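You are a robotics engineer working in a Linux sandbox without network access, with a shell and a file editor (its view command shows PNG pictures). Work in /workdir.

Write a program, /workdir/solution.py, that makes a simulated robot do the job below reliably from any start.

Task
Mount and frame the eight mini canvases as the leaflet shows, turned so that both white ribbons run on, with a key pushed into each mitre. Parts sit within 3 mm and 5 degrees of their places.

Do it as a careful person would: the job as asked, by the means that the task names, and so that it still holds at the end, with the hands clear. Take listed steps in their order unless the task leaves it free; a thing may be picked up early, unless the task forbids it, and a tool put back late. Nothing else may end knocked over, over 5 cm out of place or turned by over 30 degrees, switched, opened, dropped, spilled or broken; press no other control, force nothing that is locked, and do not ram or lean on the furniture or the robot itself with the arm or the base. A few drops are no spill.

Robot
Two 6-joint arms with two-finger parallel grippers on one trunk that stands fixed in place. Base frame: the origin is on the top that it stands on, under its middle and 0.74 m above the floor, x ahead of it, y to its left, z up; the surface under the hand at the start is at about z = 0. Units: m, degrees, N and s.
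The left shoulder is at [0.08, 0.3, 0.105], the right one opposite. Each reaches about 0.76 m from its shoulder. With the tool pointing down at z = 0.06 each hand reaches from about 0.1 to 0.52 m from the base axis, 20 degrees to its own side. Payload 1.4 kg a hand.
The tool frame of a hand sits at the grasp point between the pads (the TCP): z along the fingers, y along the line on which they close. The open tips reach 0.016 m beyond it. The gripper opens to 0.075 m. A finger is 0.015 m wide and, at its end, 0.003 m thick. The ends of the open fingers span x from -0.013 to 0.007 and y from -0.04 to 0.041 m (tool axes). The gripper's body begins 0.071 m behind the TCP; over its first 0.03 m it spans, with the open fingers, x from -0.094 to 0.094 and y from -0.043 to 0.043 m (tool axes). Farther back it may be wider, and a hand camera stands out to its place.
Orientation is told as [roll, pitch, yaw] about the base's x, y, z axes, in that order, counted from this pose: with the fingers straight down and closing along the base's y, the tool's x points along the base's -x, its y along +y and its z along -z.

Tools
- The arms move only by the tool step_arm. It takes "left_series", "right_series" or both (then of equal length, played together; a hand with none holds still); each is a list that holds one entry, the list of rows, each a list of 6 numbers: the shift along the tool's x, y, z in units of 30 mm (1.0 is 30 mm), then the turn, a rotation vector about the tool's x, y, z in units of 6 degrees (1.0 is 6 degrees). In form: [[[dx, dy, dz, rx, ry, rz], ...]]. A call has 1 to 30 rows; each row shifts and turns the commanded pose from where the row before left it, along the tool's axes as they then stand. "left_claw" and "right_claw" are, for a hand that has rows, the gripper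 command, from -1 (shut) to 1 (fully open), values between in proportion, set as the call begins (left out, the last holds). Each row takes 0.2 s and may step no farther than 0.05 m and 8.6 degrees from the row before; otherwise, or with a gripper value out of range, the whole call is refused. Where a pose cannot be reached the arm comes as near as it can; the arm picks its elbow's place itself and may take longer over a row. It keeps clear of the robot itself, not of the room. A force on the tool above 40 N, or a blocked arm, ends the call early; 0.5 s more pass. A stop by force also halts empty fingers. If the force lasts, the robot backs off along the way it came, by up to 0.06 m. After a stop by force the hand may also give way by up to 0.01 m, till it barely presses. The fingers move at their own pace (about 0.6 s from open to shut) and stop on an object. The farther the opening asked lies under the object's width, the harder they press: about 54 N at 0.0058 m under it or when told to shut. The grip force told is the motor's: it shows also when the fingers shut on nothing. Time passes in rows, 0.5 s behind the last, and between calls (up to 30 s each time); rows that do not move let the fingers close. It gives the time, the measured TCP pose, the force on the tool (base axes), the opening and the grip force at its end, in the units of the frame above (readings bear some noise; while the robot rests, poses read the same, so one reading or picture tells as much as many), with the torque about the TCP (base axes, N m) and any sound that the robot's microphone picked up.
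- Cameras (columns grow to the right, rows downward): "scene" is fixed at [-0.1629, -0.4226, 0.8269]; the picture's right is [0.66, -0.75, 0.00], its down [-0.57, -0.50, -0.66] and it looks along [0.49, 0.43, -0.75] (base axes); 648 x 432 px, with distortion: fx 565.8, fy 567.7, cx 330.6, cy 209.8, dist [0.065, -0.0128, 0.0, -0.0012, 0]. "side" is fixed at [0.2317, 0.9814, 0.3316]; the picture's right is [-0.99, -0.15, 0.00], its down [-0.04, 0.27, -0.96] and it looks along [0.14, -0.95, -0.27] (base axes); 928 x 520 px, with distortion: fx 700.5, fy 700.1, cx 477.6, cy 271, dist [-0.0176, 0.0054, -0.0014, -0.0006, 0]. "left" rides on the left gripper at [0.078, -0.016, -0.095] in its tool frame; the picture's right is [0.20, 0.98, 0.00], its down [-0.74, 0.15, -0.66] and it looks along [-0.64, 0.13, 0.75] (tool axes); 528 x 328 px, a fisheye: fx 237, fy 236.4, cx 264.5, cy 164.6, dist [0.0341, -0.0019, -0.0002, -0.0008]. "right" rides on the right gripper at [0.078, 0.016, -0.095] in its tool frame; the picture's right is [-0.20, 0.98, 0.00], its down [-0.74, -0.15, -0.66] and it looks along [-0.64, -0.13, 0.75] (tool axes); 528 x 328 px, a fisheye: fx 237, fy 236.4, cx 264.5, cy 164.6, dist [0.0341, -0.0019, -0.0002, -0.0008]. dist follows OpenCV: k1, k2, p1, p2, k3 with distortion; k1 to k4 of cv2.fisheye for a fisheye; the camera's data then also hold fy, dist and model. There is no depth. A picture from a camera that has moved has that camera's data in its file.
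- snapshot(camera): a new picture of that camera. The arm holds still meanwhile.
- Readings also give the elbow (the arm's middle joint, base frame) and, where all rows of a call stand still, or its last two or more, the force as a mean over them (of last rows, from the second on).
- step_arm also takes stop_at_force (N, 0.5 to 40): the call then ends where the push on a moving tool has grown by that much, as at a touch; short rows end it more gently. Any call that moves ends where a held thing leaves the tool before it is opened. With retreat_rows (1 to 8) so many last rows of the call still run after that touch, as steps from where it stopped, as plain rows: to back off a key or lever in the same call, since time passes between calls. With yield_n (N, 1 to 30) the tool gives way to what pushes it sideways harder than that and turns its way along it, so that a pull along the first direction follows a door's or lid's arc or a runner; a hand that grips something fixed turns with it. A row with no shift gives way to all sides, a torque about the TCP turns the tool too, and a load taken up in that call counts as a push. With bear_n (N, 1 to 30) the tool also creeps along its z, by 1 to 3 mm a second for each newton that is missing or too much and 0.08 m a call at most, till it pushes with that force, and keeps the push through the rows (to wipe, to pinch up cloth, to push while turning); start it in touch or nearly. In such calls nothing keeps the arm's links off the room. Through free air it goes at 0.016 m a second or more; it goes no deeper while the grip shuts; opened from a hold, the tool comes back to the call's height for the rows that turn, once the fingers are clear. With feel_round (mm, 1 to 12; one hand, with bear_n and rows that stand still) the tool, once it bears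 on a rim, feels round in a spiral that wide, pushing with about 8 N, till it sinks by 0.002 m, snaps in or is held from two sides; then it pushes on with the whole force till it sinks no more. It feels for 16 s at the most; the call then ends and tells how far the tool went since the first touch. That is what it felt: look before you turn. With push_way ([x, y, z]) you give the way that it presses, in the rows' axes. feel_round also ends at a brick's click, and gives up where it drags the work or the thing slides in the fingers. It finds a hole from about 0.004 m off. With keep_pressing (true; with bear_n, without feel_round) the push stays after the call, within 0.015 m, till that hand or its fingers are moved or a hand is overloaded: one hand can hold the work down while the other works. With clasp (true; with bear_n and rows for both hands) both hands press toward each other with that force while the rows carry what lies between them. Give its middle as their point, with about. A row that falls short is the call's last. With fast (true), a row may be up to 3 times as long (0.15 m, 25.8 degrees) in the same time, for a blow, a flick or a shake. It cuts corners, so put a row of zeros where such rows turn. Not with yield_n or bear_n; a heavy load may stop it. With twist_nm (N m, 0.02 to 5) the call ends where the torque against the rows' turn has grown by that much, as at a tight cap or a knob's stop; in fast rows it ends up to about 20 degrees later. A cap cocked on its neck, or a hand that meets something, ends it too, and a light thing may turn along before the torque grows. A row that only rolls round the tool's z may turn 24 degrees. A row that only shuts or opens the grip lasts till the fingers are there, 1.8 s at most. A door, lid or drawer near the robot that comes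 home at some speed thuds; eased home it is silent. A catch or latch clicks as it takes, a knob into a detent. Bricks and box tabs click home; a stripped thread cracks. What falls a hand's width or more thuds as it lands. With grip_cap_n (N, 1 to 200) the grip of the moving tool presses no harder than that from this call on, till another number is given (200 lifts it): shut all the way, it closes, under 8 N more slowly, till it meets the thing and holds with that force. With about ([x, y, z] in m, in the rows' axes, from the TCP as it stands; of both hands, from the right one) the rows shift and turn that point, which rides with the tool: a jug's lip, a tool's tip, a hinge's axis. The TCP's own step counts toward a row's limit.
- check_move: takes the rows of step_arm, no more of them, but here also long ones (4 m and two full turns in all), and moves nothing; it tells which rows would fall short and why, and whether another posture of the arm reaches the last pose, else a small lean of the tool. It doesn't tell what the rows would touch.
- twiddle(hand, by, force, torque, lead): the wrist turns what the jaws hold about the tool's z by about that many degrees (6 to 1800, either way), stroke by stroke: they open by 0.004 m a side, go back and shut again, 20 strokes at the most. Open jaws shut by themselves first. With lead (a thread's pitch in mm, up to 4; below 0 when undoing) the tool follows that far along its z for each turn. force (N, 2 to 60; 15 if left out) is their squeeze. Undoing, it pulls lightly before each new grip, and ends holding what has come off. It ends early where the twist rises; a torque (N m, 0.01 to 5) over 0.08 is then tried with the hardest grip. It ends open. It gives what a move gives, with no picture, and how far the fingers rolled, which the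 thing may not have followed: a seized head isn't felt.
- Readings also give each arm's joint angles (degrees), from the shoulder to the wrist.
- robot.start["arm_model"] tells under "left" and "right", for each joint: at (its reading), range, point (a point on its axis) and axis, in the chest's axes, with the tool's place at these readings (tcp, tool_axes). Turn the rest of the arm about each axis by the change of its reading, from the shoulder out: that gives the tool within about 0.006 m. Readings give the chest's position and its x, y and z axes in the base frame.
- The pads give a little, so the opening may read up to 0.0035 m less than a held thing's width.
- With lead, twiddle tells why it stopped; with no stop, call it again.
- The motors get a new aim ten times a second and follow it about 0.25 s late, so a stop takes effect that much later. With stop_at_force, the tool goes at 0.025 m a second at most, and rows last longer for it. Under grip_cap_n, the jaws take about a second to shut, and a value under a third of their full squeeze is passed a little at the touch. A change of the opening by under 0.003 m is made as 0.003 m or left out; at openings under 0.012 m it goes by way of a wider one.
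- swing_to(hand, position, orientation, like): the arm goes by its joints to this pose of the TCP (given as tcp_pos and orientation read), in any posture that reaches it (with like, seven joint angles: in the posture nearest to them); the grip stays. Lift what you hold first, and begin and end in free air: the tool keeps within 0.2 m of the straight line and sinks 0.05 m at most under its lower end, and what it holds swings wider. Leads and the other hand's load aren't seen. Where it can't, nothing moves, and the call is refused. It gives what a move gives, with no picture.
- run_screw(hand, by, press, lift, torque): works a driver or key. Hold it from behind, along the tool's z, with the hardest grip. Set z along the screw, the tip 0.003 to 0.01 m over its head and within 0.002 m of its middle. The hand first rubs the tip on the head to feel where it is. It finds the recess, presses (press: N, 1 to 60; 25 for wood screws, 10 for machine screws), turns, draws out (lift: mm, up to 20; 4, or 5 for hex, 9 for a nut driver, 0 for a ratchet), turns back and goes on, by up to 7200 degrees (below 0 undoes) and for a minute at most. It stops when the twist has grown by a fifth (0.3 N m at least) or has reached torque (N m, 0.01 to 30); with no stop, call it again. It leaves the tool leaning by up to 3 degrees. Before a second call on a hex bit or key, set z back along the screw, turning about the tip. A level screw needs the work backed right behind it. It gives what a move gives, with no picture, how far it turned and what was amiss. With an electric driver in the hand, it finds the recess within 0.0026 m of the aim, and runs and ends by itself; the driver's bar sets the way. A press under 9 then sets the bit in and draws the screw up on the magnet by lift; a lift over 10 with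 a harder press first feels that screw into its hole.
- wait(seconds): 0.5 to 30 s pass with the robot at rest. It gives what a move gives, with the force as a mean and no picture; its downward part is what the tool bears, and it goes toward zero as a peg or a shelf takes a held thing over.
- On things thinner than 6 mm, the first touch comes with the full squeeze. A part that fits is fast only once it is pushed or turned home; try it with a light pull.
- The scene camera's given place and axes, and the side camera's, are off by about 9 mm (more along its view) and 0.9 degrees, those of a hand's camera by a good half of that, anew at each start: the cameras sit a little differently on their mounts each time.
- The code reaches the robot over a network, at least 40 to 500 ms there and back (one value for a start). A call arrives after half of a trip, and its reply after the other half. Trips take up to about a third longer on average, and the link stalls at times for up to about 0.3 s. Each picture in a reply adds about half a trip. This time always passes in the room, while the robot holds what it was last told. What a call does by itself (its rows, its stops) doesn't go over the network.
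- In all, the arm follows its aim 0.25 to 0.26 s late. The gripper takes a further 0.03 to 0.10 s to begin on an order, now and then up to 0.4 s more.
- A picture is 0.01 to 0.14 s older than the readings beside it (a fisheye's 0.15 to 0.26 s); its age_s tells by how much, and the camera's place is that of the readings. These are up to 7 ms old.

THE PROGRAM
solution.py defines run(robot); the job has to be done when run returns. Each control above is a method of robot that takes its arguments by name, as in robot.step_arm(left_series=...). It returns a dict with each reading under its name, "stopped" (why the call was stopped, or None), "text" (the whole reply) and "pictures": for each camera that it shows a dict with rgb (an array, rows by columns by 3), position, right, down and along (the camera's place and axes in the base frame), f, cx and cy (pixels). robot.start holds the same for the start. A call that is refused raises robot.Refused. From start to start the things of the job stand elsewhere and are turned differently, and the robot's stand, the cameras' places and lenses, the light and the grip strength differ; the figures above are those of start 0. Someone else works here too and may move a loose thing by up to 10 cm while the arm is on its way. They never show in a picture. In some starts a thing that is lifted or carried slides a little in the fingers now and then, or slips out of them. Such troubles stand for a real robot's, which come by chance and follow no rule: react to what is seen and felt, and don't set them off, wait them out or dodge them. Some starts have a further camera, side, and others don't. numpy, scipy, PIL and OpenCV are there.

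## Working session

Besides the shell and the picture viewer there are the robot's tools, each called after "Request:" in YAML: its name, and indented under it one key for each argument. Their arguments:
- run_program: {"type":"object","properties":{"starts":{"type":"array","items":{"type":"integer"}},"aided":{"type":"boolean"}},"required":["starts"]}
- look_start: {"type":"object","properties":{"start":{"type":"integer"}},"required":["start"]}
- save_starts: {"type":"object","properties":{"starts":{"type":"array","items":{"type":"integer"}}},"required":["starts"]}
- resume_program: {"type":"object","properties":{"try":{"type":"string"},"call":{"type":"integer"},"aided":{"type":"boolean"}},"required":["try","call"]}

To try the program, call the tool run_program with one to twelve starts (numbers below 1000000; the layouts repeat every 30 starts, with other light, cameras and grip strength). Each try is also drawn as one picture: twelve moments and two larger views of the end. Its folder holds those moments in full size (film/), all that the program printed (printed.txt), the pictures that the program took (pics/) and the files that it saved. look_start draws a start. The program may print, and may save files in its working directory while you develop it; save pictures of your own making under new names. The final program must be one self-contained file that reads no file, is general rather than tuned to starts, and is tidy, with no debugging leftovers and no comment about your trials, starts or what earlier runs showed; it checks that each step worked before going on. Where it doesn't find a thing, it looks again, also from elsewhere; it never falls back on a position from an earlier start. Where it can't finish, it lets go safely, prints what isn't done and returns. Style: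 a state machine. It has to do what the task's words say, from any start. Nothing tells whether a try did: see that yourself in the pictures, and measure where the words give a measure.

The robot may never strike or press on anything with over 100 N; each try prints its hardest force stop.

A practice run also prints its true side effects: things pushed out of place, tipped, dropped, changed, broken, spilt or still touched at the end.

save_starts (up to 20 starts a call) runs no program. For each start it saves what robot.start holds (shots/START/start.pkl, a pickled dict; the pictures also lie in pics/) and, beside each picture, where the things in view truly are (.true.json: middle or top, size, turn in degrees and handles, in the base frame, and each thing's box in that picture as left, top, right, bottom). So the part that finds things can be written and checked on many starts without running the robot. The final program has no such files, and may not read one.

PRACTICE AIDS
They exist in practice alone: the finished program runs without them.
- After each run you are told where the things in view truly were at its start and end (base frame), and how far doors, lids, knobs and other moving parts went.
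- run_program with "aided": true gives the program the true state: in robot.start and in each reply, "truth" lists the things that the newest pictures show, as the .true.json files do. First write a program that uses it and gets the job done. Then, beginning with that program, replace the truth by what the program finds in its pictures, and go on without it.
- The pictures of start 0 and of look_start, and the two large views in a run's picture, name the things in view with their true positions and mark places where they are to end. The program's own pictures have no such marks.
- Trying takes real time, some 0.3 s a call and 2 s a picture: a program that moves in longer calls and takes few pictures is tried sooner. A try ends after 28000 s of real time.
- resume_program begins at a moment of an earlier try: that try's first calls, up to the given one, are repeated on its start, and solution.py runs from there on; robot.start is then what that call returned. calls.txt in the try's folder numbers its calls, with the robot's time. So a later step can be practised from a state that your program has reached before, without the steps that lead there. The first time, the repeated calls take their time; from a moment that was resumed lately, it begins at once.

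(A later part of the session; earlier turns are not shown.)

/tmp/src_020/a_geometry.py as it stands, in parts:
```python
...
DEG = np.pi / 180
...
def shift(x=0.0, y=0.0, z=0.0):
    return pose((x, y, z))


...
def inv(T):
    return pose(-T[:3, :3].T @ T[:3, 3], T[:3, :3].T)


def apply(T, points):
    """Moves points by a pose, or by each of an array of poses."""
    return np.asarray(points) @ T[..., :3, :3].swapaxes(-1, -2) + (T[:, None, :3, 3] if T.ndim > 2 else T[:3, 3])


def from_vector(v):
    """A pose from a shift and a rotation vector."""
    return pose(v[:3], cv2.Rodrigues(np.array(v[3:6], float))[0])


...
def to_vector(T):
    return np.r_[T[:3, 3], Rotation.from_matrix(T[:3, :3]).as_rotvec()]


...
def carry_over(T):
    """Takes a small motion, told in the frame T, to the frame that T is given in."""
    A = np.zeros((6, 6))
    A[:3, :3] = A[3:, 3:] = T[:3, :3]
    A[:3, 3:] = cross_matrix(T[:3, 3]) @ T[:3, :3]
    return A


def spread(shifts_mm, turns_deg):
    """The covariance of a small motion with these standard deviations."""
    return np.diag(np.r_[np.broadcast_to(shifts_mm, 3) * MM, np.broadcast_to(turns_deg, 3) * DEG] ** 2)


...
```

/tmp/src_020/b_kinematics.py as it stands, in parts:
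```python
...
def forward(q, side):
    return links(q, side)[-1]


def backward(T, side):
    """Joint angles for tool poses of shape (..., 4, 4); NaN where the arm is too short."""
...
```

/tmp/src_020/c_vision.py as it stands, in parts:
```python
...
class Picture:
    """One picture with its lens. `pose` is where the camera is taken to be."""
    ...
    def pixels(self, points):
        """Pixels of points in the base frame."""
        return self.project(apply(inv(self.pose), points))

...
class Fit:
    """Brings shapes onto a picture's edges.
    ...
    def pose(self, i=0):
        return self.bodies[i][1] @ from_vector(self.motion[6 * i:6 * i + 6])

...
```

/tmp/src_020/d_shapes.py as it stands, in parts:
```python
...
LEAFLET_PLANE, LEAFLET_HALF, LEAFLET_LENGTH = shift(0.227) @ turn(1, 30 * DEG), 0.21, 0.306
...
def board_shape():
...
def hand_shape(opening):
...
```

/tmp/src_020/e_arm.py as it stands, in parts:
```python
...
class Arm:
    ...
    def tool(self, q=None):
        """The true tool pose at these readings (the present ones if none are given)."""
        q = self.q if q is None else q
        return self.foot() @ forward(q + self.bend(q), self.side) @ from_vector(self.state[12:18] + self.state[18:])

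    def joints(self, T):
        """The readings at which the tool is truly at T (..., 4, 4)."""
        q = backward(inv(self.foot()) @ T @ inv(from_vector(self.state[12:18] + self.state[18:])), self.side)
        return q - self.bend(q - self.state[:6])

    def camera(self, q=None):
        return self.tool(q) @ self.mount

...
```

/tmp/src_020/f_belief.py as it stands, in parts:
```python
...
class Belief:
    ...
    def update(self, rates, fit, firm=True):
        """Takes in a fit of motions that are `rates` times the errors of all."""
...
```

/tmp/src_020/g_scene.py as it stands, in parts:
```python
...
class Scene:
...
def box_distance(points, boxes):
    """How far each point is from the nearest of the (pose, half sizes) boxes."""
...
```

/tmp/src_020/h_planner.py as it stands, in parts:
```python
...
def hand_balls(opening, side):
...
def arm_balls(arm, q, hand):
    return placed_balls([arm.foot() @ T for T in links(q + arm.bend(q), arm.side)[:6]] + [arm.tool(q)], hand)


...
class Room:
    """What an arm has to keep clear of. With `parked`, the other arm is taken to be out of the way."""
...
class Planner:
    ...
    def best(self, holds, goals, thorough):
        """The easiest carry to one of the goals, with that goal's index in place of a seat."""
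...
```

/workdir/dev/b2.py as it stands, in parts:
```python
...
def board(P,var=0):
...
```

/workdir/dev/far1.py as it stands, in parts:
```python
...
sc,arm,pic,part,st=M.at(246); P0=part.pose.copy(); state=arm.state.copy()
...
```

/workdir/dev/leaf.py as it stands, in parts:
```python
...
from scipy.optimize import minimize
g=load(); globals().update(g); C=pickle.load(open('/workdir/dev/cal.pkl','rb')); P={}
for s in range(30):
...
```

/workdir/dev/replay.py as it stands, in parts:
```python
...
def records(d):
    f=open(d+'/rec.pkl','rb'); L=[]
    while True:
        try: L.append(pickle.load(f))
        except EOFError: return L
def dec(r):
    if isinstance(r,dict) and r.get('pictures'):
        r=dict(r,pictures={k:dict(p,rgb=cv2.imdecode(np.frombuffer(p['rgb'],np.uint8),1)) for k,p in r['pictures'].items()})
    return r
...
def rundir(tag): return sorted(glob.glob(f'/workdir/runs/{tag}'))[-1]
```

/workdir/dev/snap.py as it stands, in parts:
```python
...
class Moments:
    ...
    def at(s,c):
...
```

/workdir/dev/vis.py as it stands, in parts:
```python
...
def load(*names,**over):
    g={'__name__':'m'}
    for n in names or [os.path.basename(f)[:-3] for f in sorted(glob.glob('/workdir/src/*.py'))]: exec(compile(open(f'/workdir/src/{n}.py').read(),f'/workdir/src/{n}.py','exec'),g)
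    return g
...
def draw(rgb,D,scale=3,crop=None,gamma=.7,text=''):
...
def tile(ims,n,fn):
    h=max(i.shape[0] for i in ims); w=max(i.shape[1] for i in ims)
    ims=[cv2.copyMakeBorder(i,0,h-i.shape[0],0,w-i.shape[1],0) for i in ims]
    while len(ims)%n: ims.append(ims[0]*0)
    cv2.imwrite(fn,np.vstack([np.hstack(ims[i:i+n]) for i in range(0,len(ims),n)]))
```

```bash
cd /workdir && cat dev/x6.py dev/xcommon.py dev/far1.py; tail -20 runs/021_start0/out.txt; tail -20 runs/021_start29/out.txt; ls runs/021_start0 runs/021_start29
```

```text
def _main(robot):
    j=Job(robot); st=j.wake
    while st.__name__!='search': st=st()
    j.looks_left=4
    while st.__name__!='choose': st=st()
    sc=j.scene; B=sc.board.pose
    s=TABLE[tuple(robot.start['pictures']['scene']['position'])][0]
    a=sc.arms[s in(0,3)]; park(sc,sc.other(a))
    d=B[:2,3]-shoulder(a.side)[:2]; h=np.arctan2(d[1],d[0])
    pts=apply(B,board_shape().points); lens=Picture(robot.start['pictures'][a.name])
    def posture(j3,roll):
        qs=np.array([[-a.side*h,j2*DEG,j3*DEG,(168-j2-j3)*DEG,np.pi/2,roll*DEG] for j2 in np.arange(10,85,.25)])
        return qs[abs(a.tool(qs)[:,2,3]-.115).argmin()]
    def score(roll):
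        v=0
        for j3 in(22,50):
            q=posture(j3,roll); P=apply(inv(a.camera(q)),pts); px=lens.project(P)
            v+=(lens.inside(px)&(P[:,2]>0)&((px[:,1]<140)|(abs(px[:,0]-264)>110))).mean()
        return v
    roll=max(range(-110,111,10),key=score); LOG('roll',roll,score(roll))
    travel(sc,a,posture(75,roll),.012); out=[]
    look(sc,a); travel(sc,a,posture(62,roll)); look(sc,a)
    _pk.dump(dict(state=a.state,mount=a.mount,board=sc.board.pose,name=a.name),open('cal.pkl','wb'))
    for j3 in(62,54,48,43,39,35,31,27,23,20,27,35,43,54,30,62):
        q=posture(j3,roll); gap=Room(sc,a).gaps(q[None],.012)[0]
        if gap<.005 or q[3]>86*DEG: LOG('skip',j3,gap,q/DEG); continue
        try: a.follow([q],.4)
        except Interrupted as e: LOG('int',e)
        sc.snapshot(a); out.append((_R.n,a.q,a.slack))
        a.read(robot.wait(seconds=2)); sc.snapshot(a); out.append((_R.n,a.q,a.slack))
    _pk.dump(out,open('sweep.pkl','wb')); park(sc,a)
def setup(robot):
    s,by,things=TABLE[tuple(robot.start['pictures']['scene']['position'])]
    sc=Scene(robot)
    for a in sc.arms: LOG('mount',sc.find_mount(a,Picture(robot.start['pictures'][a.name])))
    sc.board.assume(flat(.27 if s==23 else .32,by,0),lying(10,1)); used=set()
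    for nm,x,y,yaw in things:
        p=next((p for p in sc.parts if p.name==nm and p not in used),None)
        if p: used.add(p); p.assume(flat(x,y,yaw*DEG),lying(2,1.5))
    for a in sc.arms: a.resume(); park(sc,a)
    for a in sc.arms:
        d=sc.board.pose[:2,3]-shoulder(a.side)[:2]; h=np.arctan2(d[1],d[0])
        if np.linalg.norm(d)>.62: continue
        for r,dh,roll,z in((np.linalg.norm(d)-.06,0,0,.13),(np.linalg.norm(d)-.02,0,50*a.side,.11)):
            T=flat(*(shoulder(a.side)[:2]+np.clip(r,.24,.44)*np.array([np.cos(h),np.sin(h)])),h+roll*DEG,z)@DOWN
            try: travel(sc,a,a.joints(T)); LOG('calib',a.name,len(look(sc,a)))
            except Interrupted as e: LOG('calib',e)
        park(sc,a)
    return s,sc
def take(sc,part,c):
    arm=c.arm; w=GRIP_WIDTH[part.kind]
    park(sc,sc.other(arm))
    travel(sc,arm,arm.joints(pick_poses(part.place()@c.grip)[0]),w+PICK_GAP)
    sc.belief.loosen(part,lying(1,1))
    LOG('hover',part.name,part in look(sc,arm,part),MMD(to_vector(inv(pick_poses(part.place()@c.grip)[0])@arm.tool())))
    P=pick_poses(part.place()@c.grip)
    arm.follow(np.vstack([arm.line(P[1]),arm.line(P[3],P[1])]),.4)
    LOG('down',part in look(sc,arm,part),MMD(to_vector(inv(part.place()@c.grip)@arm.tool())))
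    arm.set_fingers(0)
    LOG('shut',arm.opening,arm.grip_force)
    attach(arm,part); h0=part.pose
    arm.glide(shift(z=.05)@arm.tool() if not np.isnan(arm.line(shift(z=.05)@arm.tool())).any() else pick_poses(arm.tool())[0],.5)
    LOG('lifted',part in look(sc,arm,part),MMD(to_vector(part.pose@inv(h0))))
def seatpose(sc,part,seat):
    T=sc.board.pose@seat
    if part.kind!='key': return T
    B=[b for b in sc.parts[8:12] if b.seat is not None and box_distance(T[None,:3,3],[b.box()])[0]<.01]
    return T@from_vector(np.mean([to_vector(inv(T)@b.pose@inv(b.seat)@seat) for b in B],0))
def err(sc,part,seat): return to_vector(inv(seatpose(sc,part,seat))@part.place())
TOUCH={'canvas':.0083,'short bar':.016,'long bar':.016,'key':.020}
def aim(sc,part,seat,touch,off=(0,0),tol=.35*MM,n=9,hover=.0045):
    arm=part.holder; tgt=lambda: seatpose(sc,part,seat)@shift(*off,touch)
    arm.follow(np.vstack([arm.line(tgt()@shift(z=.016)@inv(part.pose)),above(arm,tgt(),hover)]),.25)
    arm.resume()
    for i in range(n):
        sc.belief.loosen(part,in_hand(part.pose,spread(.05,.05)))
        seen=look(sc,arm,part); e,rates,th=landing(arm,tgt())
        h=(inv(tgt())@part.place())[2,3]
        LOG('     aim',i,part in seen,len(seen),'h %.1f'%(h*1e3),MMD(e),'miss %.2f'%(miss(part,e)*1e3))
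        if miss(part,e)<tol or i==n-1: break
        d=best_nudge(part,e,rates); q0=arm.q
        if h<.002: d[1]=-.3*DEG
        amp=arm.nudge(d)
        LOG('       N',(d/DEG).round(3).tolist(),amp.round(3).tolist(),((arm.q-q0)/DEG).round(3).tolist())
    return e,th,h,i
def insert(sc,part,seat,touch,off=(0,0),depth=None,**kw):
    arm=part.holder
    e,th,h,i=aim(sc,part,seat,touch,off,**kw)
    dip(arm,th*(h+(depth or .0045))/h if h>.001 else 1*DEG)
    z0=err(sc,part,seat)[2]
    sc.belief.loosen(part,in_hand(part.pose,spread((.3,.1,.3),(.2,.5,.2))))
    look(sc,arm,part); E=err(sc,part,seat)
    LOG('  dipped',part.name,'n',i,'land',(e[:2]*1e3+np.array(off)*1e3).round(2),'yaw %.2f'%(e[5]/DEG),'sunk %.1f/%.1f'%((touch-z0)*1e3,(touch-E[2])*1e3),MMD(E),arm.force)
    return touch-E[2]>.0018
def press(sc,part,seat,z):
    arm=part.holder
    arm.glide(seatpose(sc,part,seat)@shift(z=z)@inv(part.pose),.15,free=False)
    sc.belief.loosen(part,in_hand(part.pose,spread((.3,.1,.3),(.2,.5,.2))))
    look(sc,arm,part); LOG('  pressed',MMD(err(sc,part,seat)),arm.force)
def release(sc,part,seat):
    arm=part.holder
    arm.set_fingers(GRIP_WIDTH[part.kind]+RELEASE_GAP); detach(arm,spread(.5,.5))
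    arm.glide(shift(z=.04)@arm.tool(),.3)
    LOG('left',part.name,part in look(sc,arm,part),MMD(err(sc,part,seat))); part.seat=seat
def choose(sc,parts,S):
    best=None
    for p in parts:
        if p.pose is None or p.seat is not None: continue
        SS=S(p); c=next(plan_carries(sc,p,[p.pose],[sc.board.pose@x@shift(z=.004*(p.kind=="key")) for x in SS]),None)
        if c and (best is None or c[0].cost<best[0].cost): best=(c[0],p,SS[c[2]])
    if best: LOG('CHOSE',best[1].name,best[0].arm.name,round(best[0].cost,2))
    return best
def over(sc,p,seat):
    arm=p.holder
    travel(sc,arm,arm.joints(sc.board.pose@seat@shift(z=.04)@inv(p.pose)))
    LOG('over',len(look(sc,arm,p)),MMD(err(sc,p,seat)),(arm.q/DEG).round())
from snap import *
from vis import *
g=load(); globals().update(g)
np.set_printoptions(precision=1,suppress=True,linewidth=200,floatmode='fixed')
M=Moments(g,'020_start84'); U=np.repeat([1e3,1/DEG],3)
sc,arm,pic,part,st=M.at(246); P0=part.pose.copy(); state=arm.state.copy()
print('state',state[:6]/DEG,state[6:12]*U,state[12:18]*U)
ims=[]
for c in (224,226,228,235,237,239,246,248,250):
    sc,arm,pic,part,st=M.at(c); arm.state=state.copy(); pic.pose=arm.camera()
    best=None
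    # motion of the camera, in base axes about the TCP
    Tl=arm.tool(); A=carry_over(inv(P0)@pose(Tl[:3,3]))
    for dz in (0,-.015,-.03,-.045):
      for dx in (-.01,0,.015):
        f=Fit(pic,[(part.shape,shift(dx,0,dz)@P0)],A@spread((6,3,6),(.3,2,.3))@A.T,[(hand_shape(round(arm.opening,4)),Tl)])
        if best is None or f.shares[0]>best.shares[0]: best=f
    true=P0@inv(best.pose())@Tl
    print(c,'%.2f'%best.shares[0],'q',arm.q/DEG,'model tcp',Tl[:3,3]*1e3,'true-model',(true[:3,3]-Tl[:3,3])*1e3,to_vector(true@inv(Tl))[3:]/DEG,'true q',arm.joints(true)/DEG)
[21 50s] roll 50 1.4743150684931505
[53 88s] skip 27 0.027267435627733098 [55.55261228 54.25       27.         86.75       90.         50.        ]
[53 88s] skip 23 0.02675531750166296 [55.55261228 56.25       23.         88.75       90.         50.        ]
[53 88s] skip 20 0.026329615612479474 [55.55261228 57.75       20.         90.25       90.         50.        ]
[53 88s] skip 27 0.027267435627733098 [55.55261228 54.25       27.         86.75       90.         50.        ]
[30 72s] skip 35 -0.021552920396857918 [  67.22723819   50.25         35.           82.75         90.
 -100.        ]
[30 72s] skip 31 -0.024304107566317276 [  67.22723819   52.25         31.           84.75         90.
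 -100.        ]
[30 72s] skip 27 -0.027214936952179594 [  67.22723819   54.5          27.           86.5          90.
 -100.        ]
[30 72s] skip 23 -0.02884076358689009 [  67.22723819   56.5          23.           88.5          90.
 -100.        ]
[30 72s] skip 20 -0.029698165669217208 [  67.22723819   58.           20.           90.           90.
 -100.        ]
[30 72s] skip 27 -0.027214936952179594 [  67.22723819   54.5          27.           86.5          90.
 -100.        ]
[30 72s] skip 35 -0.021552920396857918 [  67.22723819   50.25         35.           82.75         90.
 -100.        ]
[30 72s] skip 43 -0.012687964977708103 [  67.22723819   45.75         43.           79.25         90.
 -100.        ]
[30 72s] skip 54 0.003536705422212157 [  67.22723819   39.5          54.           74.5          90.
 -100.        ]
[30 72s] skip 30 -0.02490099074220674 [  67.22723819   52.75         30.           85.25         90.
 -100.        ]
runs/021_start0:
cal.pkl
calls.txt
film
film.png
out.txt
pics
printed.txt
rec.pkl
solution.py
sweep.pkl

runs/021_start29:
cal.pkl
calls.txt
film
film.png
out.txt
pics
printed.txt
rec.pkl
solution.py
sweep.pkl
```

```bash
cd /workdir/dev && cat replay.py snap.py vis.py | head -120
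```

```text
import pickle,cv2,numpy as np,sys,glob
sys.path.insert(0,'/workdir/dev')
def records(d):
    f=open(d+'/rec.pkl','rb'); L=[]
    while True:
        try: L.append(pickle.load(f))
        except EOFError: return L
def dec(r):
    if isinstance(r,dict) and r.get('pictures'):
        r=dict(r,pictures={k:dict(p,rgb=cv2.imdecode(np.frombuffer(p['rgb'],np.uint8),1)) for k,p in r['pictures'].items()})
    return r
class Done(BaseException): pass
class Replay:
    replay=True
    class Refused(Exception): pass
    def __init__(s,d,stop=None):
        s.L=records(d); s.start=dec(s.L[0][2]); s.i=0; s.stop=stop
    def __getattr__(s,name):
        def call(**kw):
            s.i+=1
            if s.i>=len(s.L) or (s.stop and s.i>s.stop): raise Done
            n,k,r=s.L[s.i]
            if n!=name: print('DIVERGED at',s.i,n,name); raise Done
            if isinstance(r,str): raise s.Refused(r)
            return dec(r)
        return call
def program(f):
    g={'__name__':'m'}; exec(compile(open(f).read(),f,'exec'),g); return g
def rundir(tag): return sorted(glob.glob(f'/workdir/runs/{tag}'))[-1]
"""snap.py rundir... : replays a run with its own program; stores the whole scene before each picture is used (rundir/snaps.pkl)"""
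from replay import *
import io,contextlib
def snaps(d):
    g=program(d+'/solution.py'); R=Replay(d); out={}; old=g['Scene'].snapshot; J=[]
    oi=g['Job'].__init__
    def init(s,r): oi(s,r); J.append(s)
    g['Job'].__init__=init
    def snap(self,arm):
        import inspect
        r=old(self,arm); st=[f.function for f in inspect.stack(0)[1:6] if f.function not in('f','<module>','run','_main')]
        A=lambda a:{k:np.copy(v) if isinstance(v,np.ndarray) else v for k,v in vars(a).items() if k not in('robot','belief','load')}
        j=J[0]
        out[R.i]=dict(stack=st,arm=arm.name,arms=[A(a) for a in self.arms],cov=self.belief.covariance.astype(np.float64).copy(),board=self.board.pose,leaf=self.leaflet_places,
            parts=[(p.pose,p.seat,p.holder and p.holder.name) for p in self.parts],rolls=[getattr(p,'roll',0) for p in self.parts],part=j.part and self.parts.index(j.part),grip=j.carry and j.carry.grip,seat=j.carry and j.carry.seat,misses=j.misses)
        return r
    g['Scene'].snapshot=snap
    with contextlib.redirect_stdout(io.StringIO()):
        try: g['run'](R)
        except Done: pass
    pickle.dump(out,open(d+'/snaps.pkl','wb')); return out
class Moments:
    def __init__(s,g,tag):
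        s.g=g; s.d=rundir(tag); s.L=records(s.d); s.S=pickle.load(open(s.d+'/snaps.pkl','rb'))
        class R: start=dec(s.L[0][2])
        if len(R.start['pictures'])<2: R.start=program(s.d+'/solution.py')['_START']
        s.R=R
    def at(s,c):
        g=s.g; st=s.S[c]; sc=g['Scene'](s.R); sc.belief.covariance=st['cov'].copy(); sc.board.pose=st['board']; sc.leaflet_places=st['leaf']
        arms={a.name:a for a in sc.arms}
        for a,v in zip(sc.arms,st['arms']): vars(a).update({k:np.copy(x) if isinstance(x,np.ndarray) else x for k,x in v.items()})
        for p,(T,seat,h) in zip(sc.parts,st['parts']):
            p.pose,p.seat,p.holder=T,seat,arms.get(h)
            if h: arms[h].load=p
        for p,r in zip(sc.parts,st.get('rolls',[])): p.lay(r)
        arm=arms[st['arm']]; pic=g['Picture'](list(dec(s.L[c][2])['pictures'].values())[0]); pic.pose=arm.camera()
        return sc,arm,pic,None if st['part'] is None else sc.parts[st['part']],st
if __name__=='__main__':
    for t in sys.argv[1:]: print(t,len(snaps(rundir(t))))
import pickle,sys,glob,os
def load(*names,**over):
    g={'__name__':'m'}
    for n in names or [os.path.basename(f)[:-3] for f in sorted(glob.glob('/workdir/src/*.py'))]: exec(compile(open(f'/workdir/src/{n}.py').read(),f'/workdir/src/{n}.py','exec'),g)
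    return g
import cv2,numpy as np
def dots(fit):
    return [(o.place(fit.pose(i))[0],fit.errors.get(i,np.zeros(len(o.points)))) for i,o in fit.outlines.items()]
def draw(rgb,D,scale=3,crop=None,gamma=.7,text=''):
    im=(255*(np.clip(rgb,0,255)/255)**gamma).astype(np.uint8)
    im=cv2.resize(im,None,fx=scale,fy=scale,interpolation=cv2.INTER_CUBIC)
    for px,er in D:
        for p,e in zip(px,er):
            cv2.circle(im,tuple(int(v) for v in np.round(((p+.5)*scale-.5)*16)),16 if scale<3 else 20,(0,255,0) if abs(e)<1 else (255,0,0),-1,cv2.LINE_AA,4)
    if crop: im=im[max(0,int(crop[1]*scale)):int(crop[3]*scale),max(0,int(crop[0]*scale)):int(crop[2]*scale)]
    im=np.ascontiguousarray(im[...,::-1])
    if text: cv2.putText(im,text,(3,14),0,.5,(0,0,0),3); cv2.putText(im,text,(3,14),0,.5,(0,255,255),1)
    return im
def tile(ims,n,fn):
    h=max(i.shape[0] for i in ims); w=max(i.shape[1] for i in ims)
    ims=[cv2.copyMakeBorder(i,0,h-i.shape[0],0,w-i.shape[1],0) for i in ims]
    while len(ims)%n: ims.append(ims[0]*0)
    cv2.imwrite(fn,np.vstack([np.hstack(ims[i:i+n]) for i in range(0,len(ims),n)]))
```

```bash
cd /workdir/dev && export OMP_NUM_THREADS=1 OPENBLAS_NUM_THREADS=1 && cat > far2.py <<'E'
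from snap import *
from vis import *
g=load(); globals().update(g)
np.set_printoptions(precision=1,suppress=True,linewidth=220,floatmode='fixed')
U=np.repeat([1e3,1/DEG],3)
for tag in ('021_start0','021_start29'):
    d=rundir(tag); L=records(d); cal=pickle.load(open(d+'/cal.pkl','rb')); sw=pickle.load(open(d+'/sweep.pkl','rb'))
    class R: start=dec(L[0][2])
    sc=Scene(R); arm={a.name:a for a in sc.arms}[cal['name']]; arm.state=cal['state'].copy(); arm.mount=cal['mount']; B=cal['board']
    print(tag,'state',arm.state[:6]/DEG,arm.state[6:12]*U,arm.state[12:18]*U)
    for n,q,sl in sw:
        arm.q,arm.slack=q,sl
        r=dec(L[n][2]); pic=Picture(list(r['pictures'].values())[0]); pic.pose=arm.camera(); Tl=arm.tool()
        A=carry_over(inv(B)@pose(Tl[:3,3])); best=None
        for dz in (0,-.015,-.03):
            f=Fit(pic,[(board_shape(),shift(0,0,dz)@B)],A@spread((5,5,6),(1,1,1))@A.T,[(hand_shape(.012),Tl)])
            if best is None or f.shares[0]>best.shares[0]+.02: best=f
        true=B@inv(best.pose())@Tl
        print(n,'%.2f'%best.shares[0],'q',q/DEG,'true-model',(true[:3,3]-Tl[:3,3])*1e3,to_vector(true@inv(Tl))[3:]/DEG,'dq',(arm.joints(true)-q)/DEG,'trueq',backward(true,arm.side)/DEG)
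E
python far2.py; python far1.py
```

```text
021_start0 state [ 0.1  0.4 -0.3 -3.3  0.1  2.5] [-17.8  -1.7  -1.6   0.1  -1.1   0.0] [-1.1 -0.1 -1.3  0.0 -0.2  0.0]
27 0.93 q [55.5 34.4 61.8 71.7 90.0 49.9] true-model [-0.5  0.5 -0.5] [-0.1  0.0 -0.1] dq [ 0.1  0.1 -0.2  0.1  0.1  0.2] trueq [57.9 31.6 66.3 66.8 91.8 54.5]
29 0.94 q [55.5 34.4 61.7 71.8 90.0 49.9] true-model [-0.4  0.5 -0.4] [-0.1 -0.1 -0.1] dq [ 0.1  0.1 -0.0  0.0  0.2  0.2] trueq [57.9 31.5 66.3 66.8 91.9 54.5]
31 0.93 q [55.6 39.0 54.4 74.6 89.9 50.0] true-model [ 0.1  0.3 -0.2] [-0.1 -0.1 -0.1] dq [ 0.1  0.1 -0.1  0.0  0.2  0.1] trueq [57.8 35.8 59.8 69.1 91.7 54.4]
33 0.93 q [55.6 39.1 54.3 74.6 89.9 50.0] true-model [ 0.2  0.3 -0.3] [-0.1 -0.1 -0.1] dq [ 0.1  0.1 -0.1 -0.0  0.2  0.1] trueq [57.9 35.9 59.7 69.1 91.8 54.4]
35 0.93 q [55.4 43.0 47.6 77.4 89.9 50.0] true-model [-1.2  0.6 -0.1] [-0.1 -0.1  0.0] dq [ 0.2 -0.1  0.1 -0.1  0.2  0.2] trueq [57.9 39.2 54.1 71.3 91.8 54.4]
37 0.94 q [55.5 43.0 47.6 77.4 89.9 50.0] true-model [-1.2  0.6 -0.1] [-0.0 -0.1  0.0] dq [ 0.2 -0.1  0.2 -0.1  0.2  0.2] trueq [57.8 39.2 54.2 71.2 91.8 54.4]
39 0.94 q [55.7 45.5 43.8 78.7 89.9 50.1] true-model [-0.1 -0.0 -0.4] [-0.1 -0.2 -0.1] dq [ 0.1 -0.0  0.1 -0.0  0.2  0.1] trueq [57.9 41.4 51.0 72.3 91.8 54.4]
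41 0.93 q [55.7 45.5 43.7 78.8 89.9 50.1] true-model [-0.1 -0.1 -0.4] [-0.1 -0.2 -0.1] dq [ 0.1 -0.2  0.4 -0.3  0.3  0.1] trueq [57.9 41.3 51.2 72.1 91.8 54.4]
43 0.96 q [55.5 47.5 40.2 80.5 90.0 50.0] true-model [-0.9 -0.2 -0.3] [-0.1 -0.2 -0.0] dq [ 0.1 -0.4  0.7 -0.4  0.2  0.1] trueq [57.9 42.8 48.6 73.4 91.8 54.4]
45 0.95 q [55.5 47.5 40.1 80.5 90.0 50.0] true-model [-0.9 -0.2 -0.4] [-0.1 -0.2 -0.0] dq [ 0.1 -0.5  0.9 -0.5  0.2  0.1] trueq [57.9 42.8 48.7 73.3 91.9 54.4]
47 0.94 q [55.6 50.2 35.1 83.2 89.9 50.1] true-model [-0.3 -0.9 -0.5] [-0.1 -0.2 -0.0] dq [ 0.1 -0.8  1.5 -0.8  0.3  0.0] trueq [57.8 44.6 45.4 75.0 91.8 54.4]
49 0.95 q [55.6 50.2 35.0 83.2 89.9 50.1] true-model [-0.3 -0.8 -0.5] [-0.1 -0.3 -0.0] dq [ 0.1 -0.8  1.5 -0.8  0.3  0.0] trueq [57.8 44.6 45.4 75.0 91.8 54.4]
51 0.94 q [55.5 52.9 30.1 85.6 90.0 50.1] true-model [-1.4 -1.1 -0.8] [-0.0 -0.3  0.1] dq [ 0.1 -1.6  3.1 -1.7  0.2 -0.0] trueq [57.8 46.0 43.1 76.0 91.9 54.4]
53 0.94 q [55.5 52.9 30.0 85.6 90.0 50.1] true-model [-1.4 -1.1 -0.8] [-0.1 -0.2  0.1] dq [ 0.1 -1.5  3.0 -1.5  0.2 -0.0] trueq [57.8 46.0 43.0 76.1 91.9 54.4]
55 0.94 q [55.6 49.4 36.6 82.5 89.8 50.0] true-model [ 0.8 -0.3 -0.0] [-0.2 -0.4 -0.0] dq [ 0.0  0.0 -0.1  0.0  0.4 -0.0] trueq [57.8 44.7 45.3 75.3 91.8 54.4]
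57 0.95 q [55.6 49.4 36.6 82.4 89.8 50.0] true-model [ 0.8 -0.3  0.0] [-0.2 -0.4 -0.1] dq [ 0.0 -0.0 -0.0 -0.0  0.4  0.0] trueq [57.8 44.7 45.4 75.2 91.8 54.4]
59 0.93 q [55.5 45.9 43.0 79.9 90.0 50.0] true-model [ 0.2  0.2 -0.1] [-0.2 -0.1 -0.0] dq [ 0.1  0.3 -0.6  0.4  0.2  0.0] trueq [57.8 42.3 49.7 73.8 91.9 54.4]
61 0.94 q [55.5 45.9 43.1 79.9 90.0 50.0] true-model [ 0.2  0.4 -0.1] [-0.2 -0.2  0.0] dq [ 0.1  0.3 -0.6  0.3  0.3  0.0] trueq [57.8 42.2 49.8 73.7 91.9 54.4]
63 0.93 q [55.5 39.7 53.8 75.2 89.8 50.0] true-model [0.8 0.4 0.0] [-0.3 -0.4  0.0] dq [ 0.1  0.3 -0.7  0.4  0.5 -0.0] trueq [57.9 36.8 58.6 70.1 91.9 54.4]
65 0.93 q [55.5 39.5 54.0 75.1 89.8 50.0] true-model [ 0.9  0.1 -0.4] [-0.3 -0.4 -0.0] dq [ 0.1  0.2 -0.4  0.2  0.5 -0.0] trueq [57.9 36.6 59.1 69.8 91.9 54.4]
67 0.92 q [55.7 52.4 30.5 85.5 90.1 50.1] true-model [-0.8 -1.3 -0.6] [-0.0 -0.2  0.0] dq [ 0.0 -1.4  2.7 -1.4  0.2 -0.0] trueq [57.8 45.7 43.1 76.2 91.9 54.4]
69 0.94 q [55.7 52.4 30.4 85.5 90.2 50.0] true-model [-0.8 -1.2 -0.7] [ 0.0 -0.1 -0.0] dq [ 0.0 -1.4  2.7 -1.4  0.1  0.1] trueq [57.9 45.7 43.1 76.2 92.0 54.4]
71 0.96 q [55.4 34.9 61.7 71.9 89.7 49.9] true-model [ 0.7 -0.1 -0.3] [-0.3 -0.3 -0.1] dq [ 0.1  0.1 -0.2  0.2  0.4  0.0] trueq [57.9 32.3 66.1 67.1 92.0 54.5]
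73 0.95 q [55.4 34.7 62.1 71.8 89.7 49.9] true-model [ 1.2  0.0 -0.3] [-0.3 -0.3 -0.1] dq [ 0.0  0.2 -0.4  0.2  0.4 -0.0] trueq [57.9 32.1 66.3 67.1 91.9 54.4]
021_start29 state [-0.1  0.0 -0.1  2.2  0.7 -1.5] [ 8.1 -6.7 -5.0 -0.0 -1.0 -0.0] [-0.9  0.2 -1.2  0.1  0.1 -0.0]
28 0.97 q [  67.3   34.7   61.8   72.0   90.0 -100.0] true-model [0.3 0.1 0.1] [-0.0  0.0  0.0] dq [-0.1  0.0 -0.1  0.1 -0.0 -0.0] trueq [  66.9   37.5   58.3   75.2   91.7 -101.8]
30 0.97 q [  67.3   34.7   61.7   72.1   90.0 -100.0] true-model [ 0.4 -0.2  0.1] [-0.1  0.0  0.0] dq [-0.1  0.0 -0.1 -0.0 -0.1 -0.0] trueq [  66.9   37.6   58.2   75.2   91.7 -101.8]
32 0.98 q [  67.1   34.3   62.6   71.0   90.1 -100.0] true-model [-0.6 -0.8 -0.9] [-0.2  0.1 -0.0] dq [ 0.0 -0.0  0.2 -0.3 -0.2  0.0] trueq [  66.9   37.2   59.4   73.9   91.7 -101.7]
34 0.98 q [  67.1   34.2   62.8   70.9   90.1 -100.0] true-model [-0.7 -0.5 -1.0] [-0.1  0.1 -0.0] dq [ 0.1 -0.0  0.2 -0.2 -0.2  0.0] trueq [  66.9   37.1   59.5   73.9   91.7 -101.7]
state [-0.1  0.0  0.1 -5.9 -0.5  1.4] [-21.5  -3.0   0.3  -0.0  -0.9   0.0] [-0.9 -0.0 -1.2  0.1  0.1  0.0]
224 0.75 q [-17.2  53.3  54.3  30.0  84.9   3.8] model tcp [646.3 467.9  55.7] true-model [-5.1 -1.7  0.6] [-0.1  0.4  0.1] true q [-17.2  52.0  56.3  29.7  85.0   3.8]
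226 0.86 q [-16.8  62.1  41.4  33.3  84.5   3.8] model tcp [671.8 469.1  41.7] true-model [-4.7 -1.9 -1.9] [-0.0 -0.1 -0.1] true q [-16.8  59.8  46.2  30.8  84.4   3.8]
228 0.77 q [-16.7  71.5  26.0  40.6  85.1   4.3] model tcp [683.1 471.6  24.3] true-model [-2.3 -0.8 23.3] [ 0.4 -3.4 -0.0] true q [-16.8  63.2  39.2  32.3  84.6   4.6]
235 0.77 q [-17.4  53.5  54.1  29.5  84.2   3.5] model tcp [649.8 464.7  56.8] true-model [-2.7 -1.2 -0.7] [-0.0  0.1 -0.0] true q [-17.3  52.6  55.8  28.8  84.2   3.5]
237 0.84 q [-17.1  61.9  42.4  33.0  84.8   3.9] model tcp [669.4 470.5  37.1] true-model [-6.9 -1.3 -1.2] [-0.1 -0.0 -0.1] true q [-17.2  59.1  48.2  30.1  84.5   3.8]
239 0.68 q [-16.7  74.5  23.1  42.9  85.0   4.2] model tcp [679.2 470.3   4.5] true-model [14.4  5.8 61.2] [ 0.2 -6.5 -0.2] true q [-17.2   nan   nan   nan   nan   nan]
246 0.84 q [-17.3  48.5  63.6  24.9  84.8   4.0] model tcp [634.4 460.3  54.5] true-model [-2.6 -0.3  1.2] [-0.1  0.4  0.0] true q [-17.3  48.0  64.0  25.4  84.8   4.0]
248 0.91 q [-17.0  55.8  54.2  27.3  84.9   4.0] model tcp [653.9 466.5  36.8] true-model [-3.2 -1.3 -0.3] [0.0 0.2 0.0] true q [-16.9  54.8  56.0  26.7  85.0   4.0]
250 0.89 q [-16.5  62.1  44.9  30.3  85.2   4.2] model tcp [671.0 465.9  24.7] true-model [-5.5 -2.3 -0.8] [-0.1  0.2 -0.1] true q [-16.4  60.1  48.8  28.6  85.2   4.2]
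```

```bash
cd /workdir/dev && export OMP_NUM_THREADS=1 OPENBLAS_NUM_THREADS=1 && cat calls.py && python calls.py 020_start84 222 243
```

```text
from replay import *
L=records(rundir(sys.argv[1])); np.set_printoptions(precision=3,suppress=True,linewidth=200)
for i in range(int(sys.argv[2]),int(sys.argv[3])+1):
    n,k,r=L[i]
    if n=='snapshot': continue
    if isinstance(r,str): print(i,n,'REF',r); continue
    h=k.get('hand') or [x for x in k if x.endswith('series')][0][:-7]
    rows=np.array(k[h+'_series'][0]) if n=='step_arm' else None
    print(i,n,h,'' if rows is None else (len(rows),(rows[:,:3].sum(0)*30).round(1).tolist()),r['time_s'],r[h+'_tcp_pos'],r[h+'_joint angles'],r[h+'_ft_force'],r[h+'_grip_width'],r['stopped'] or '')
    if len(sys.argv)>4: print('    ',[l for l in r['text'].split('\n') if not l.startswith(('left','right','chest','time'))])
222 swing_to left  374.4 [0.2882, 0.2102, 0.08] [11.3, -1.5, 0.0, 116.5, 71.3, 90.1, 99.7] [0.8, -0.1, 0.7] 0.0563 
223 step_arm left (22, [-272.4, -206.7, 174.6]) 379.7 [0.6501, 0.4647, 0.0395] [-17.2, 53.3, 0.0, 54.3, 30.0, 84.9, 3.8] [-6.9, -1.4, -0.4] 0.0683 
225 step_arm left (8, [8.2, -3.1, 28.0]) 382.5 [0.6754, 0.4659, 0.0254] [-16.8, 62.1, 0.0, 41.4, 33.3, 84.5, 3.8] [-7.3, -1.8, -0.1] 0.0683 
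227 step_arm left (9, [-1.7, 4.5, 19.4]) 385.3 [0.6861, 0.4691, 0.0086] [-16.6, 71.5, 0.0, 26.0, 40.6, 85.1, 4.3] [1.7, 1.6, 1.6] 0.0683 
229 step_arm left (15, [-21.7, 4.7, -72.7]) 389.5 [0.6536, 0.4645, 0.035] [-17.1, 53.4, 0.0, 55.7, 27.5, 84.7, 2.8] [-0.6, -0.1, -2.8] 0.0683 
230 swing_to left  397.7 [0.6504, 0.464, 0.0355] [-17.2, 53.2, 0.0, 55.6, 28.6, 84.7, 2.8] [-0.1, 0.2, 0.4] 0.0683 
231 step_arm left (4, [-17.2, 3.6, -17.7]) 399.2 [0.6506, 0.4652, 0.0385] [-17.3, 50.3, 0.0, 61.8, 22.3, 85.1, 4.2] [7.2, 1.7, 0.5] 0.0683 
233 swing_to left  404.8 [0.6508, 0.4647, 0.0383] [-17.2, 50.4, 0.0, 61.6, 22.5, 84.9, 4.2] [2.1, 0.5, 0.3] 0.0683 
234 step_arm left (4, [7.8, 3.7, 6.2]) 406.3 [0.6524, 0.465, 0.0401] [-17.4, 53.5, 0.0, 54.1, 29.5, 84.2, 3.5] [-6.9, -2.4, -1.9] 0.0683 
236 step_arm left (8, [-2.5, -6.5, 29.6]) 409.1 [0.6724, 0.469, 0.0208] [-17.1, 61.9, 0.0, 42.4, 33.0, 84.8, 3.9] [-8.2, -2.6, -1.4] 0.0683 
238 step_arm left (10, [-2.3, -3.0, 19.5]) 412.1 [0.6815, 0.4676, -0.0104] [-16.7, 74.6, 0.0, 23.1, 42.9, 85.0, 4.2] [3.0, 1.3, -1.4] 0.0683 
240 step_arm left (16, [-7.0, 5.9, -61.5]) 416.5 [0.6659, 0.4669, 0.0407] [-17.0, 54.7, 0.0, 53.2, 26.2, 84.4, 2.3] [0.6, 0.0, -1.1] 0.0683 
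241 swing_to left  421.2 [0.6573, 0.4641, 0.0329] [-17.0, 54.7, 0.0, 53.7, 28.2, 84.4, 2.2] [-2.2, -0.6, -1.1] 0.0683 
242 step_arm left (4, [-4.8, 7.0, -22.1]) 422.7 [0.6498, 0.465, 0.0389] [-17.3, 50.0, 0.0, 62.2, 22.2, 85.1, 4.1] [6.3, 1.3, 0.1] 0.0683 
```

```bash
cd /workdir && ls v | head -50; ls dev/leaf*; grep -n "v/" dev/leaf*.py | head
```

```text
a.png
b.png
f0.txt
f1.txt
m0.png
m12.png
m18.png
m24.png
m6.png
dev/leaf.py
dev/leaf2.py
dev/leaf3.py
dev/leaf.py:3:g=load(); globals().update(g); C=pickle.load(open('/workdir/dev/cal.pkl','rb')); P={}
dev/leaf.py:20:cv2.imwrite('/workdir/v/a.png',im)
dev/leaf2.py:30:cv2.imwrite('/workdir/v/a.png',np.hstack([a,b]))
```

View /workdir/start0/pics/000_scene.png

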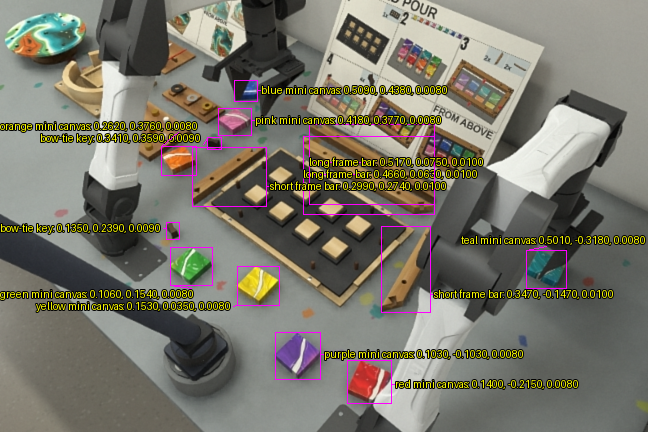

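```bash
cd /workdir/dev && export OMP_NUM_THREADS=1 OPENBLAS_NUM_THREADS=1 && python calls.py 020_start78 198 222 && cat > t9.py <<'E'
from snap import *
from vis import *
g=load(); globals().update(g)
np.set_printoptions(precision=3,suppress=True,linewidth=200)
M=Moments(g,'020_start78')
for c in sorted(M.S):
    if c<60 or 195<c<225:
        st=M.S[c]; print(c,st['stack'],st['leaf'][[0,-1]],None if st['board'] is None else st['board'][:3,3])
E
python t9.py; cat layouts.py | head -30
```

```text
199 step_arm left (9, [-6.6, -4.9, -15.4]) 329.7 [0.2795, -0.1274, 0.0485] [66.0, 41.2, 0.0, 65.7, 60.9, 112.6, 66.1] [2.5, -5.7, 2.3] 0.049 
201 step_arm left (3, [5.0, 4.0, 7.3]) 331.3 [0.2796, -0.1271, 0.0474] [66.0, 41.3, 0.0, 65.9, 60.7, 112.6, 66.1] [0.7, 0.2, 0.0] 0.0559 
202 step_arm left (7, [-14.5, 2.0, -28.1]) 333.3 [0.2808, -0.1256, 0.0842] [65.8, 41.3, 0.0, 57.4, 69.2, 112.6, 65.9] [-1.8, 5.3, -2.7] 0.0559 
204 swing_to left  341.9 [0.2812, -0.126, 0.0856] [65.7, 41.3, 0.0, 57.1, 69.4, 112.5, 65.9] [1.8, -2.4, 0.7] 0.0559 
205 step_arm left (16, [-300.2, 175.3, 245.4]) 345.7 [0.5719, 0.0415, 0.0575] [30.2, 49.4, 0.0, 54.2, 43.1, 110.0, 33.1] [-20.7, -1.3, 8.6] 0.0749 
207 step_arm left (14, [9.6, 14.5, 51.3]) 349.5 [0.5766, 0.044, 0.0555] [28.0, 55.5, 0.0, 41.8, 52.5, 103.1, 29.7] [-29.6, 1.3, 19.9] 0.0749 
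209 step_arm left (24, [-22.0, 20.0, 30.3]) 354.6 [0.5736, 0.0403, 0.0588] [26.8, 58.0, 0.0, 35.8, 57.2, 97.2, 28.3] [-2.5, 1.3, 2.1] 0.0749 stopped in row 21 (left hand): the force on the tool passed its limit at 41 N (the readings are from after the stop); the commanded pose is now the measured one
210 swing_to left  355.4 [0.5728, 0.0393, 0.0594] [26.9, 57.9, 0.0, 35.8, 57.3, 97.0, 28.3] [0.2, -0.6, 0.9] 0.0749 
211 swing_to left  356.2 [0.5723, 0.0386, 0.0594] [27.0, 57.9, 0.0, 35.8, 57.3, 97.0, 28.3] [0.3, 0.3, -0.4] 0.0749 
212 swing_to right  357.0 [0.2786, -0.2997, 0.2663] [0.1, -30.4, 0.0, 99.5, 69.8, 89.9, -0.2] [0.8, 1.0, 1.9] 0.0559 
213 step_arm left (6, [-0.5, -1.4, -55.7]) 358.9 [0.5536, 0.0426, 0.0933] [27.7, 51.2, 0.0, 40.5, 59.1, 97.7, 28.9] [6.6, -3.3, 1.1] 0.0749 
214 swing_to left  366.2 [0.5534, 0.0431, 0.0928] [27.6, 51.2, 0.0, 40.6, 59.1, 97.7, 28.9] [0.6, -0.1, 0.3] 0.0749 
215 step_arm left (7, [-45.2, 57.7, 78.3]) 368.2 [0.6225, 0.103, 0.0514] [24.8, 51.2, 0.0, 55.9, 34.5, 118.7, 35.2] [2.1, -1.2, -0.6] 0.0749 
217 step_arm left (9, [21.1, 0.9, 59.7]) 371.0 [0.6562, 0.1089, 0.0142] [22.8, 62.5, 0.0, 43.3, 35.4, 117.5, 33.3] [-7.9, 2.6, 0.8] 0.0749 
219 step_arm left (8, [-36.3, -7.4, -34.3]) 373.5 [0.6525, 0.1097, 0.0202] [22.5, 58.3, 0.0, 50.3, 30.5, 115.1, 30.2] [7.6, -2.7, 0.1] 0.0749 
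221 step_arm left (3, [20.8, 2.2, 10.9]) 374.9 [0.6527, 0.1091, 0.0198] [22.5, 58.3, 0.0, 50.4, 30.3, 115.1, 30.1] [2.8, -1.7, -0.2] 0.0492 
222 step_arm left (9, [-17.3, 0.9, -19.2]) 377.4 [0.6515, 0.1099, 0.0586] [22.5, 60.0, 0.0, 37.7, 42.7, 115.1, 30.1] [-7.4, 2.8, -2.1] 0.0492 
6 ['find_board'] [-0.15   0.098] None
8 ['take_in', 'calibrate'] [-0.15   0.098] [ 0.328 -0.228  0.   ]
11 ['take_in', 'calibrate'] [-0.15   0.098] [ 0.326 -0.227 -0.   ]
13 ['take_in', 'search'] [-0.006  0.098] [ 0.323 -0.227 -0.   ]
15 ['take_in', 'search'] [-0.006  0.098] [ 0.323 -0.227  0.   ]
17 ['take_in', 'search'] [-0.002  0.006] [ 0.323 -0.227  0.   ]
19 ['take_in', 'search'] [-0.002  0.006] [ 0.323 -0.227  0.   ]
22 ['take_in', 'search'] [-0.002  0.006] [ 0.323 -0.227  0.   ]
24 ['take_in', 'search'] [-0.002  0.006] [ 0.323 -0.227  0.   ]
27 ['take_in', 'search'] [-0.002  0.006] [ 0.323 -0.227  0.   ]
29 ['take_in', 'search'] [-0.002  0.002] [ 0.323 -0.227  0.   ]
33 ['take_in', 'search'] [-0.002  0.002] [ 0.323 -0.227  0.   ]
35 ['take_in', 'search'] [-0.002  0.002] [ 0.323 -0.227  0.   ]
37 ['take_in', 'search'] [-0.002  0.002] [ 0.323 -0.227  0.   ]
39 ['take_in', 'search'] [-0.002  0.002] [ 0.323 -0.227  0.   ]
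42 ['take_in', 'search'] [-0.002  0.002] [ 0.323 -0.227  0.   ]
44 ['take_in', 'search'] [-0.002  0.002] [ 0.323 -0.227  0.   ]
47 ['take_in', 'approach'] [-0.002  0.002] [ 0.323 -0.227  0.   ]
49 ['take_in', 'descend'] [-0.002  0.002] [ 0.323 -0.227  0.   ]
52 ['look', 'lift'] [-0.002  0.002] [ 0.323 -0.227  0.   ]
54 ['look', 'bring'] [-0.002  0.002] [ 0.323 -0.227  0.   ]
57 ['look', 'aim'] [-0.002  0.002] [ 0.323 -0.227  0.   ]
59 ['look', 'aim'] [-0.002  0.002] [ 0.323 -0.227  0.   ]
196 ['look', 'aim'] [-0.002  0.002] [ 0.323 -0.227  0.   ]
198 ['look', 'aim'] [-0.002  0.002] [ 0.323 -0.227  0.   ]
200 ['look', 'press'] [-0.002  0.002] [ 0.323 -0.227  0.   ]
203 ['take_in', 'check_seats', 'release'] [-0.002  0.002] [ 0.323 -0.227  0.   ]
206 ['take_in', 'approach'] [-0.002  0.002] [ 0.323 -0.227  0.   ]
208 ['take_in', 'descend'] [-0.002  0.002] [ 0.323 -0.227  0.   ]
216 ['take_in', 'approach'] [-0.002  0.002] [ 0.323 -0.227  0.   ]
218 ['take_in', 'descend'] [-0.002  0.002] [ 0.323 -0.227  0.   ]
220 ['take_in', 'descend'] [-0.002  0.002] [ 0.323 -0.227  0.   ]
223 ['look', 'lift'] [-0.002  0.002] [ 0.323 -0.227  0.   ]
import json,glob,numpy as np
def layout(s):
    th={}
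    for f in glob.glob(f'/workdir/shots/{s}/pics/*.true.json'):
        for t in json.load(open(f))['things']: th[(t['name'],tuple(t['centre']))]=t
    return [t for k,t in sorted(th.items())]
BY={0: 0.0748, 1: -0.1252, 2: -0.1252, 3: 0.1748, 4: 0.0748, 5: -0.3252, 6: -0.0252, 7: -0.3252, 8: -0.1252, 9: -0.0252, 10: -0.0252, 11: -0.3252, 12: 0.0248, 13: -0.1252, 14: -0.0252, 15: -0.0252, 16: 0.0748, 17: -0.2252, 18: -0.2252, 19: 0.0248, 20: 0.1748, 21: 0.0748, 22: -0.1252, 23: 0.1248, 24: 0.1748, 25: 0.1748, 26: -0.1252, 27: 0.0248, 28: -0.0252, 29: -0.3252}
if __name__=='__main__':
  for s in range(30):
    o=[]
    for t in layout(s):
        c=np.array(t['centre'][:2]); d=[np.linalg.norm(c-[.06,y]) for y in(.3,-.3)]
        if min(d)>0.52 or min(d)<0.2: o.append('%s %.2f/%.2f'%(t['name'][:4],*d))
    print(s,BY[s],' | '.join(o))
LEAF={3:-81,4:-28,5:12,8:-12,10:-18,15:18,20:-22,23:-9}
```

```bash
cd /workdir/dev && export OMP_NUM_THREADS=1 OPENBLAS_NUM_THREADS=1 && cat > t9.py <<'E'
from snap import *
from vis import *
g=load(); globals().update(g)
np.set_printoptions(precision=3,suppress=True,linewidth=200)
M=Moments(g,'020_start78'); ims=[]
for c in (13,17,206,216):
    sc,arm,pic,part,st=M.at(c); pl=sc.board.pose@LEAFLET_PLANE
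    P=apply(pl,np.array([(0,s*LEAFLET_HALF,z) for s in(1,-1) for z in np.linspace(0,.3,40)]+[(0,y,0) for y in np.linspace(-.21,.21,40)]))
    ims.append(draw(pic.rgb,[(pic.pixels(P),np.zeros(len(P)))],1.5,text=str(c)))
tile(ims,2,'/workdir/v/a.png')
sc,arm,pic,part,st=M.at(203)
L=M.L; rows=np.array(L[205][1]['left_series'][0]); T=forward(np.delete(L[204][2]['left_joint angles'],2)*DEG,1); R=Room(sc,arm)
for r in rows:
    T=T@from_vector(np.r_[r[:3]*.03,r[3:]*6*DEG]); q=backward(T,1)
    b=arm_balls(arm,q[None],hand_balls(.075,1))[0]
    d=box_distance(b[:,:3],R.tall[2:5])-b[:,3]
    print(T[:3,3],(q/DEG).round(),'gap %.3f'%d.min(),b[d.argmin()])
E
python t9.py
```

```text
[ 0.317 -0.124  0.076] [ 62.  43.  56.  66. 114.  63.] gap 0.223 [ 0.332 -0.165  0.064  0.001]
[ 0.345 -0.118  0.075] [ 59.  44.  56.  63. 114.  60.] gap 0.196 [ 0.361 -0.159  0.064  0.001]
[ 0.372 -0.109  0.071] [ 57.  45.  56.  61. 115.  58.] gap 0.169 [ 0.389 -0.15   0.061  0.001]
[ 0.399 -0.099  0.068] [ 54.  46.  55.  58. 115.  56.] gap 0.143 [ 0.416 -0.139  0.059  0.001]
[ 0.426 -0.087  0.065] [ 51.  46.  55.  56. 115.  54.] gap 0.117 [ 0.443 -0.127  0.057  0.001]
[ 0.452 -0.072  0.062] [ 48.  47.  55.  53. 116.  52.] gap 0.093 [ 0.47  -0.112  0.055  0.001]
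[ 0.477 -0.057  0.06 ] [ 45.  48.  55.  51. 116.  49.] gap 0.069 [ 0.496 -0.096  0.053  0.001]
[ 0.502 -0.039  0.057] [ 42.  49.  55.  48. 117.  47.] gap 0.046 [ 0.522 -0.077  0.051  0.001]
[ 0.526 -0.02   0.055] [ 39.  49.  55.  46. 117.  45.] gap 0.023 [ 0.547 -0.058  0.049  0.001]
[0.549 0.002 0.053] [ 36.  50.  55.  44. 117.  43.] gap 0.002 [ 0.57  -0.036  0.047  0.001]
[0.571 0.024 0.051] [ 34.  51.  55.  41. 118.  40.] gap -0.007 [ 0.581 -0.016  0.046  0.002]
[0.592 0.049 0.049] [ 31.  51.  54.  39. 118.  38.] gap 0.004 [0.607 0.    0.117 0.009]
[0.612 0.074 0.048] [ 28.  52.  54.  36. 119.  36.] gap 0.017 [0.582 0.011 0.096 0.01 ]
[0.625 0.095 0.047] [ 26.  53.  54.  34. 119.  34.] gap 0.028 [0.587 0.043 0.12  0.032]
[0.63  0.102 0.046] [ 25.  53.  54.  34. 119.  34.] gap 0.032 [0.591 0.05  0.119 0.032]
[0.63  0.102 0.046] [ 25.  53.  54.  34. 119.  34.] gap 0.032 [0.591 0.05  0.119 0.032]
```

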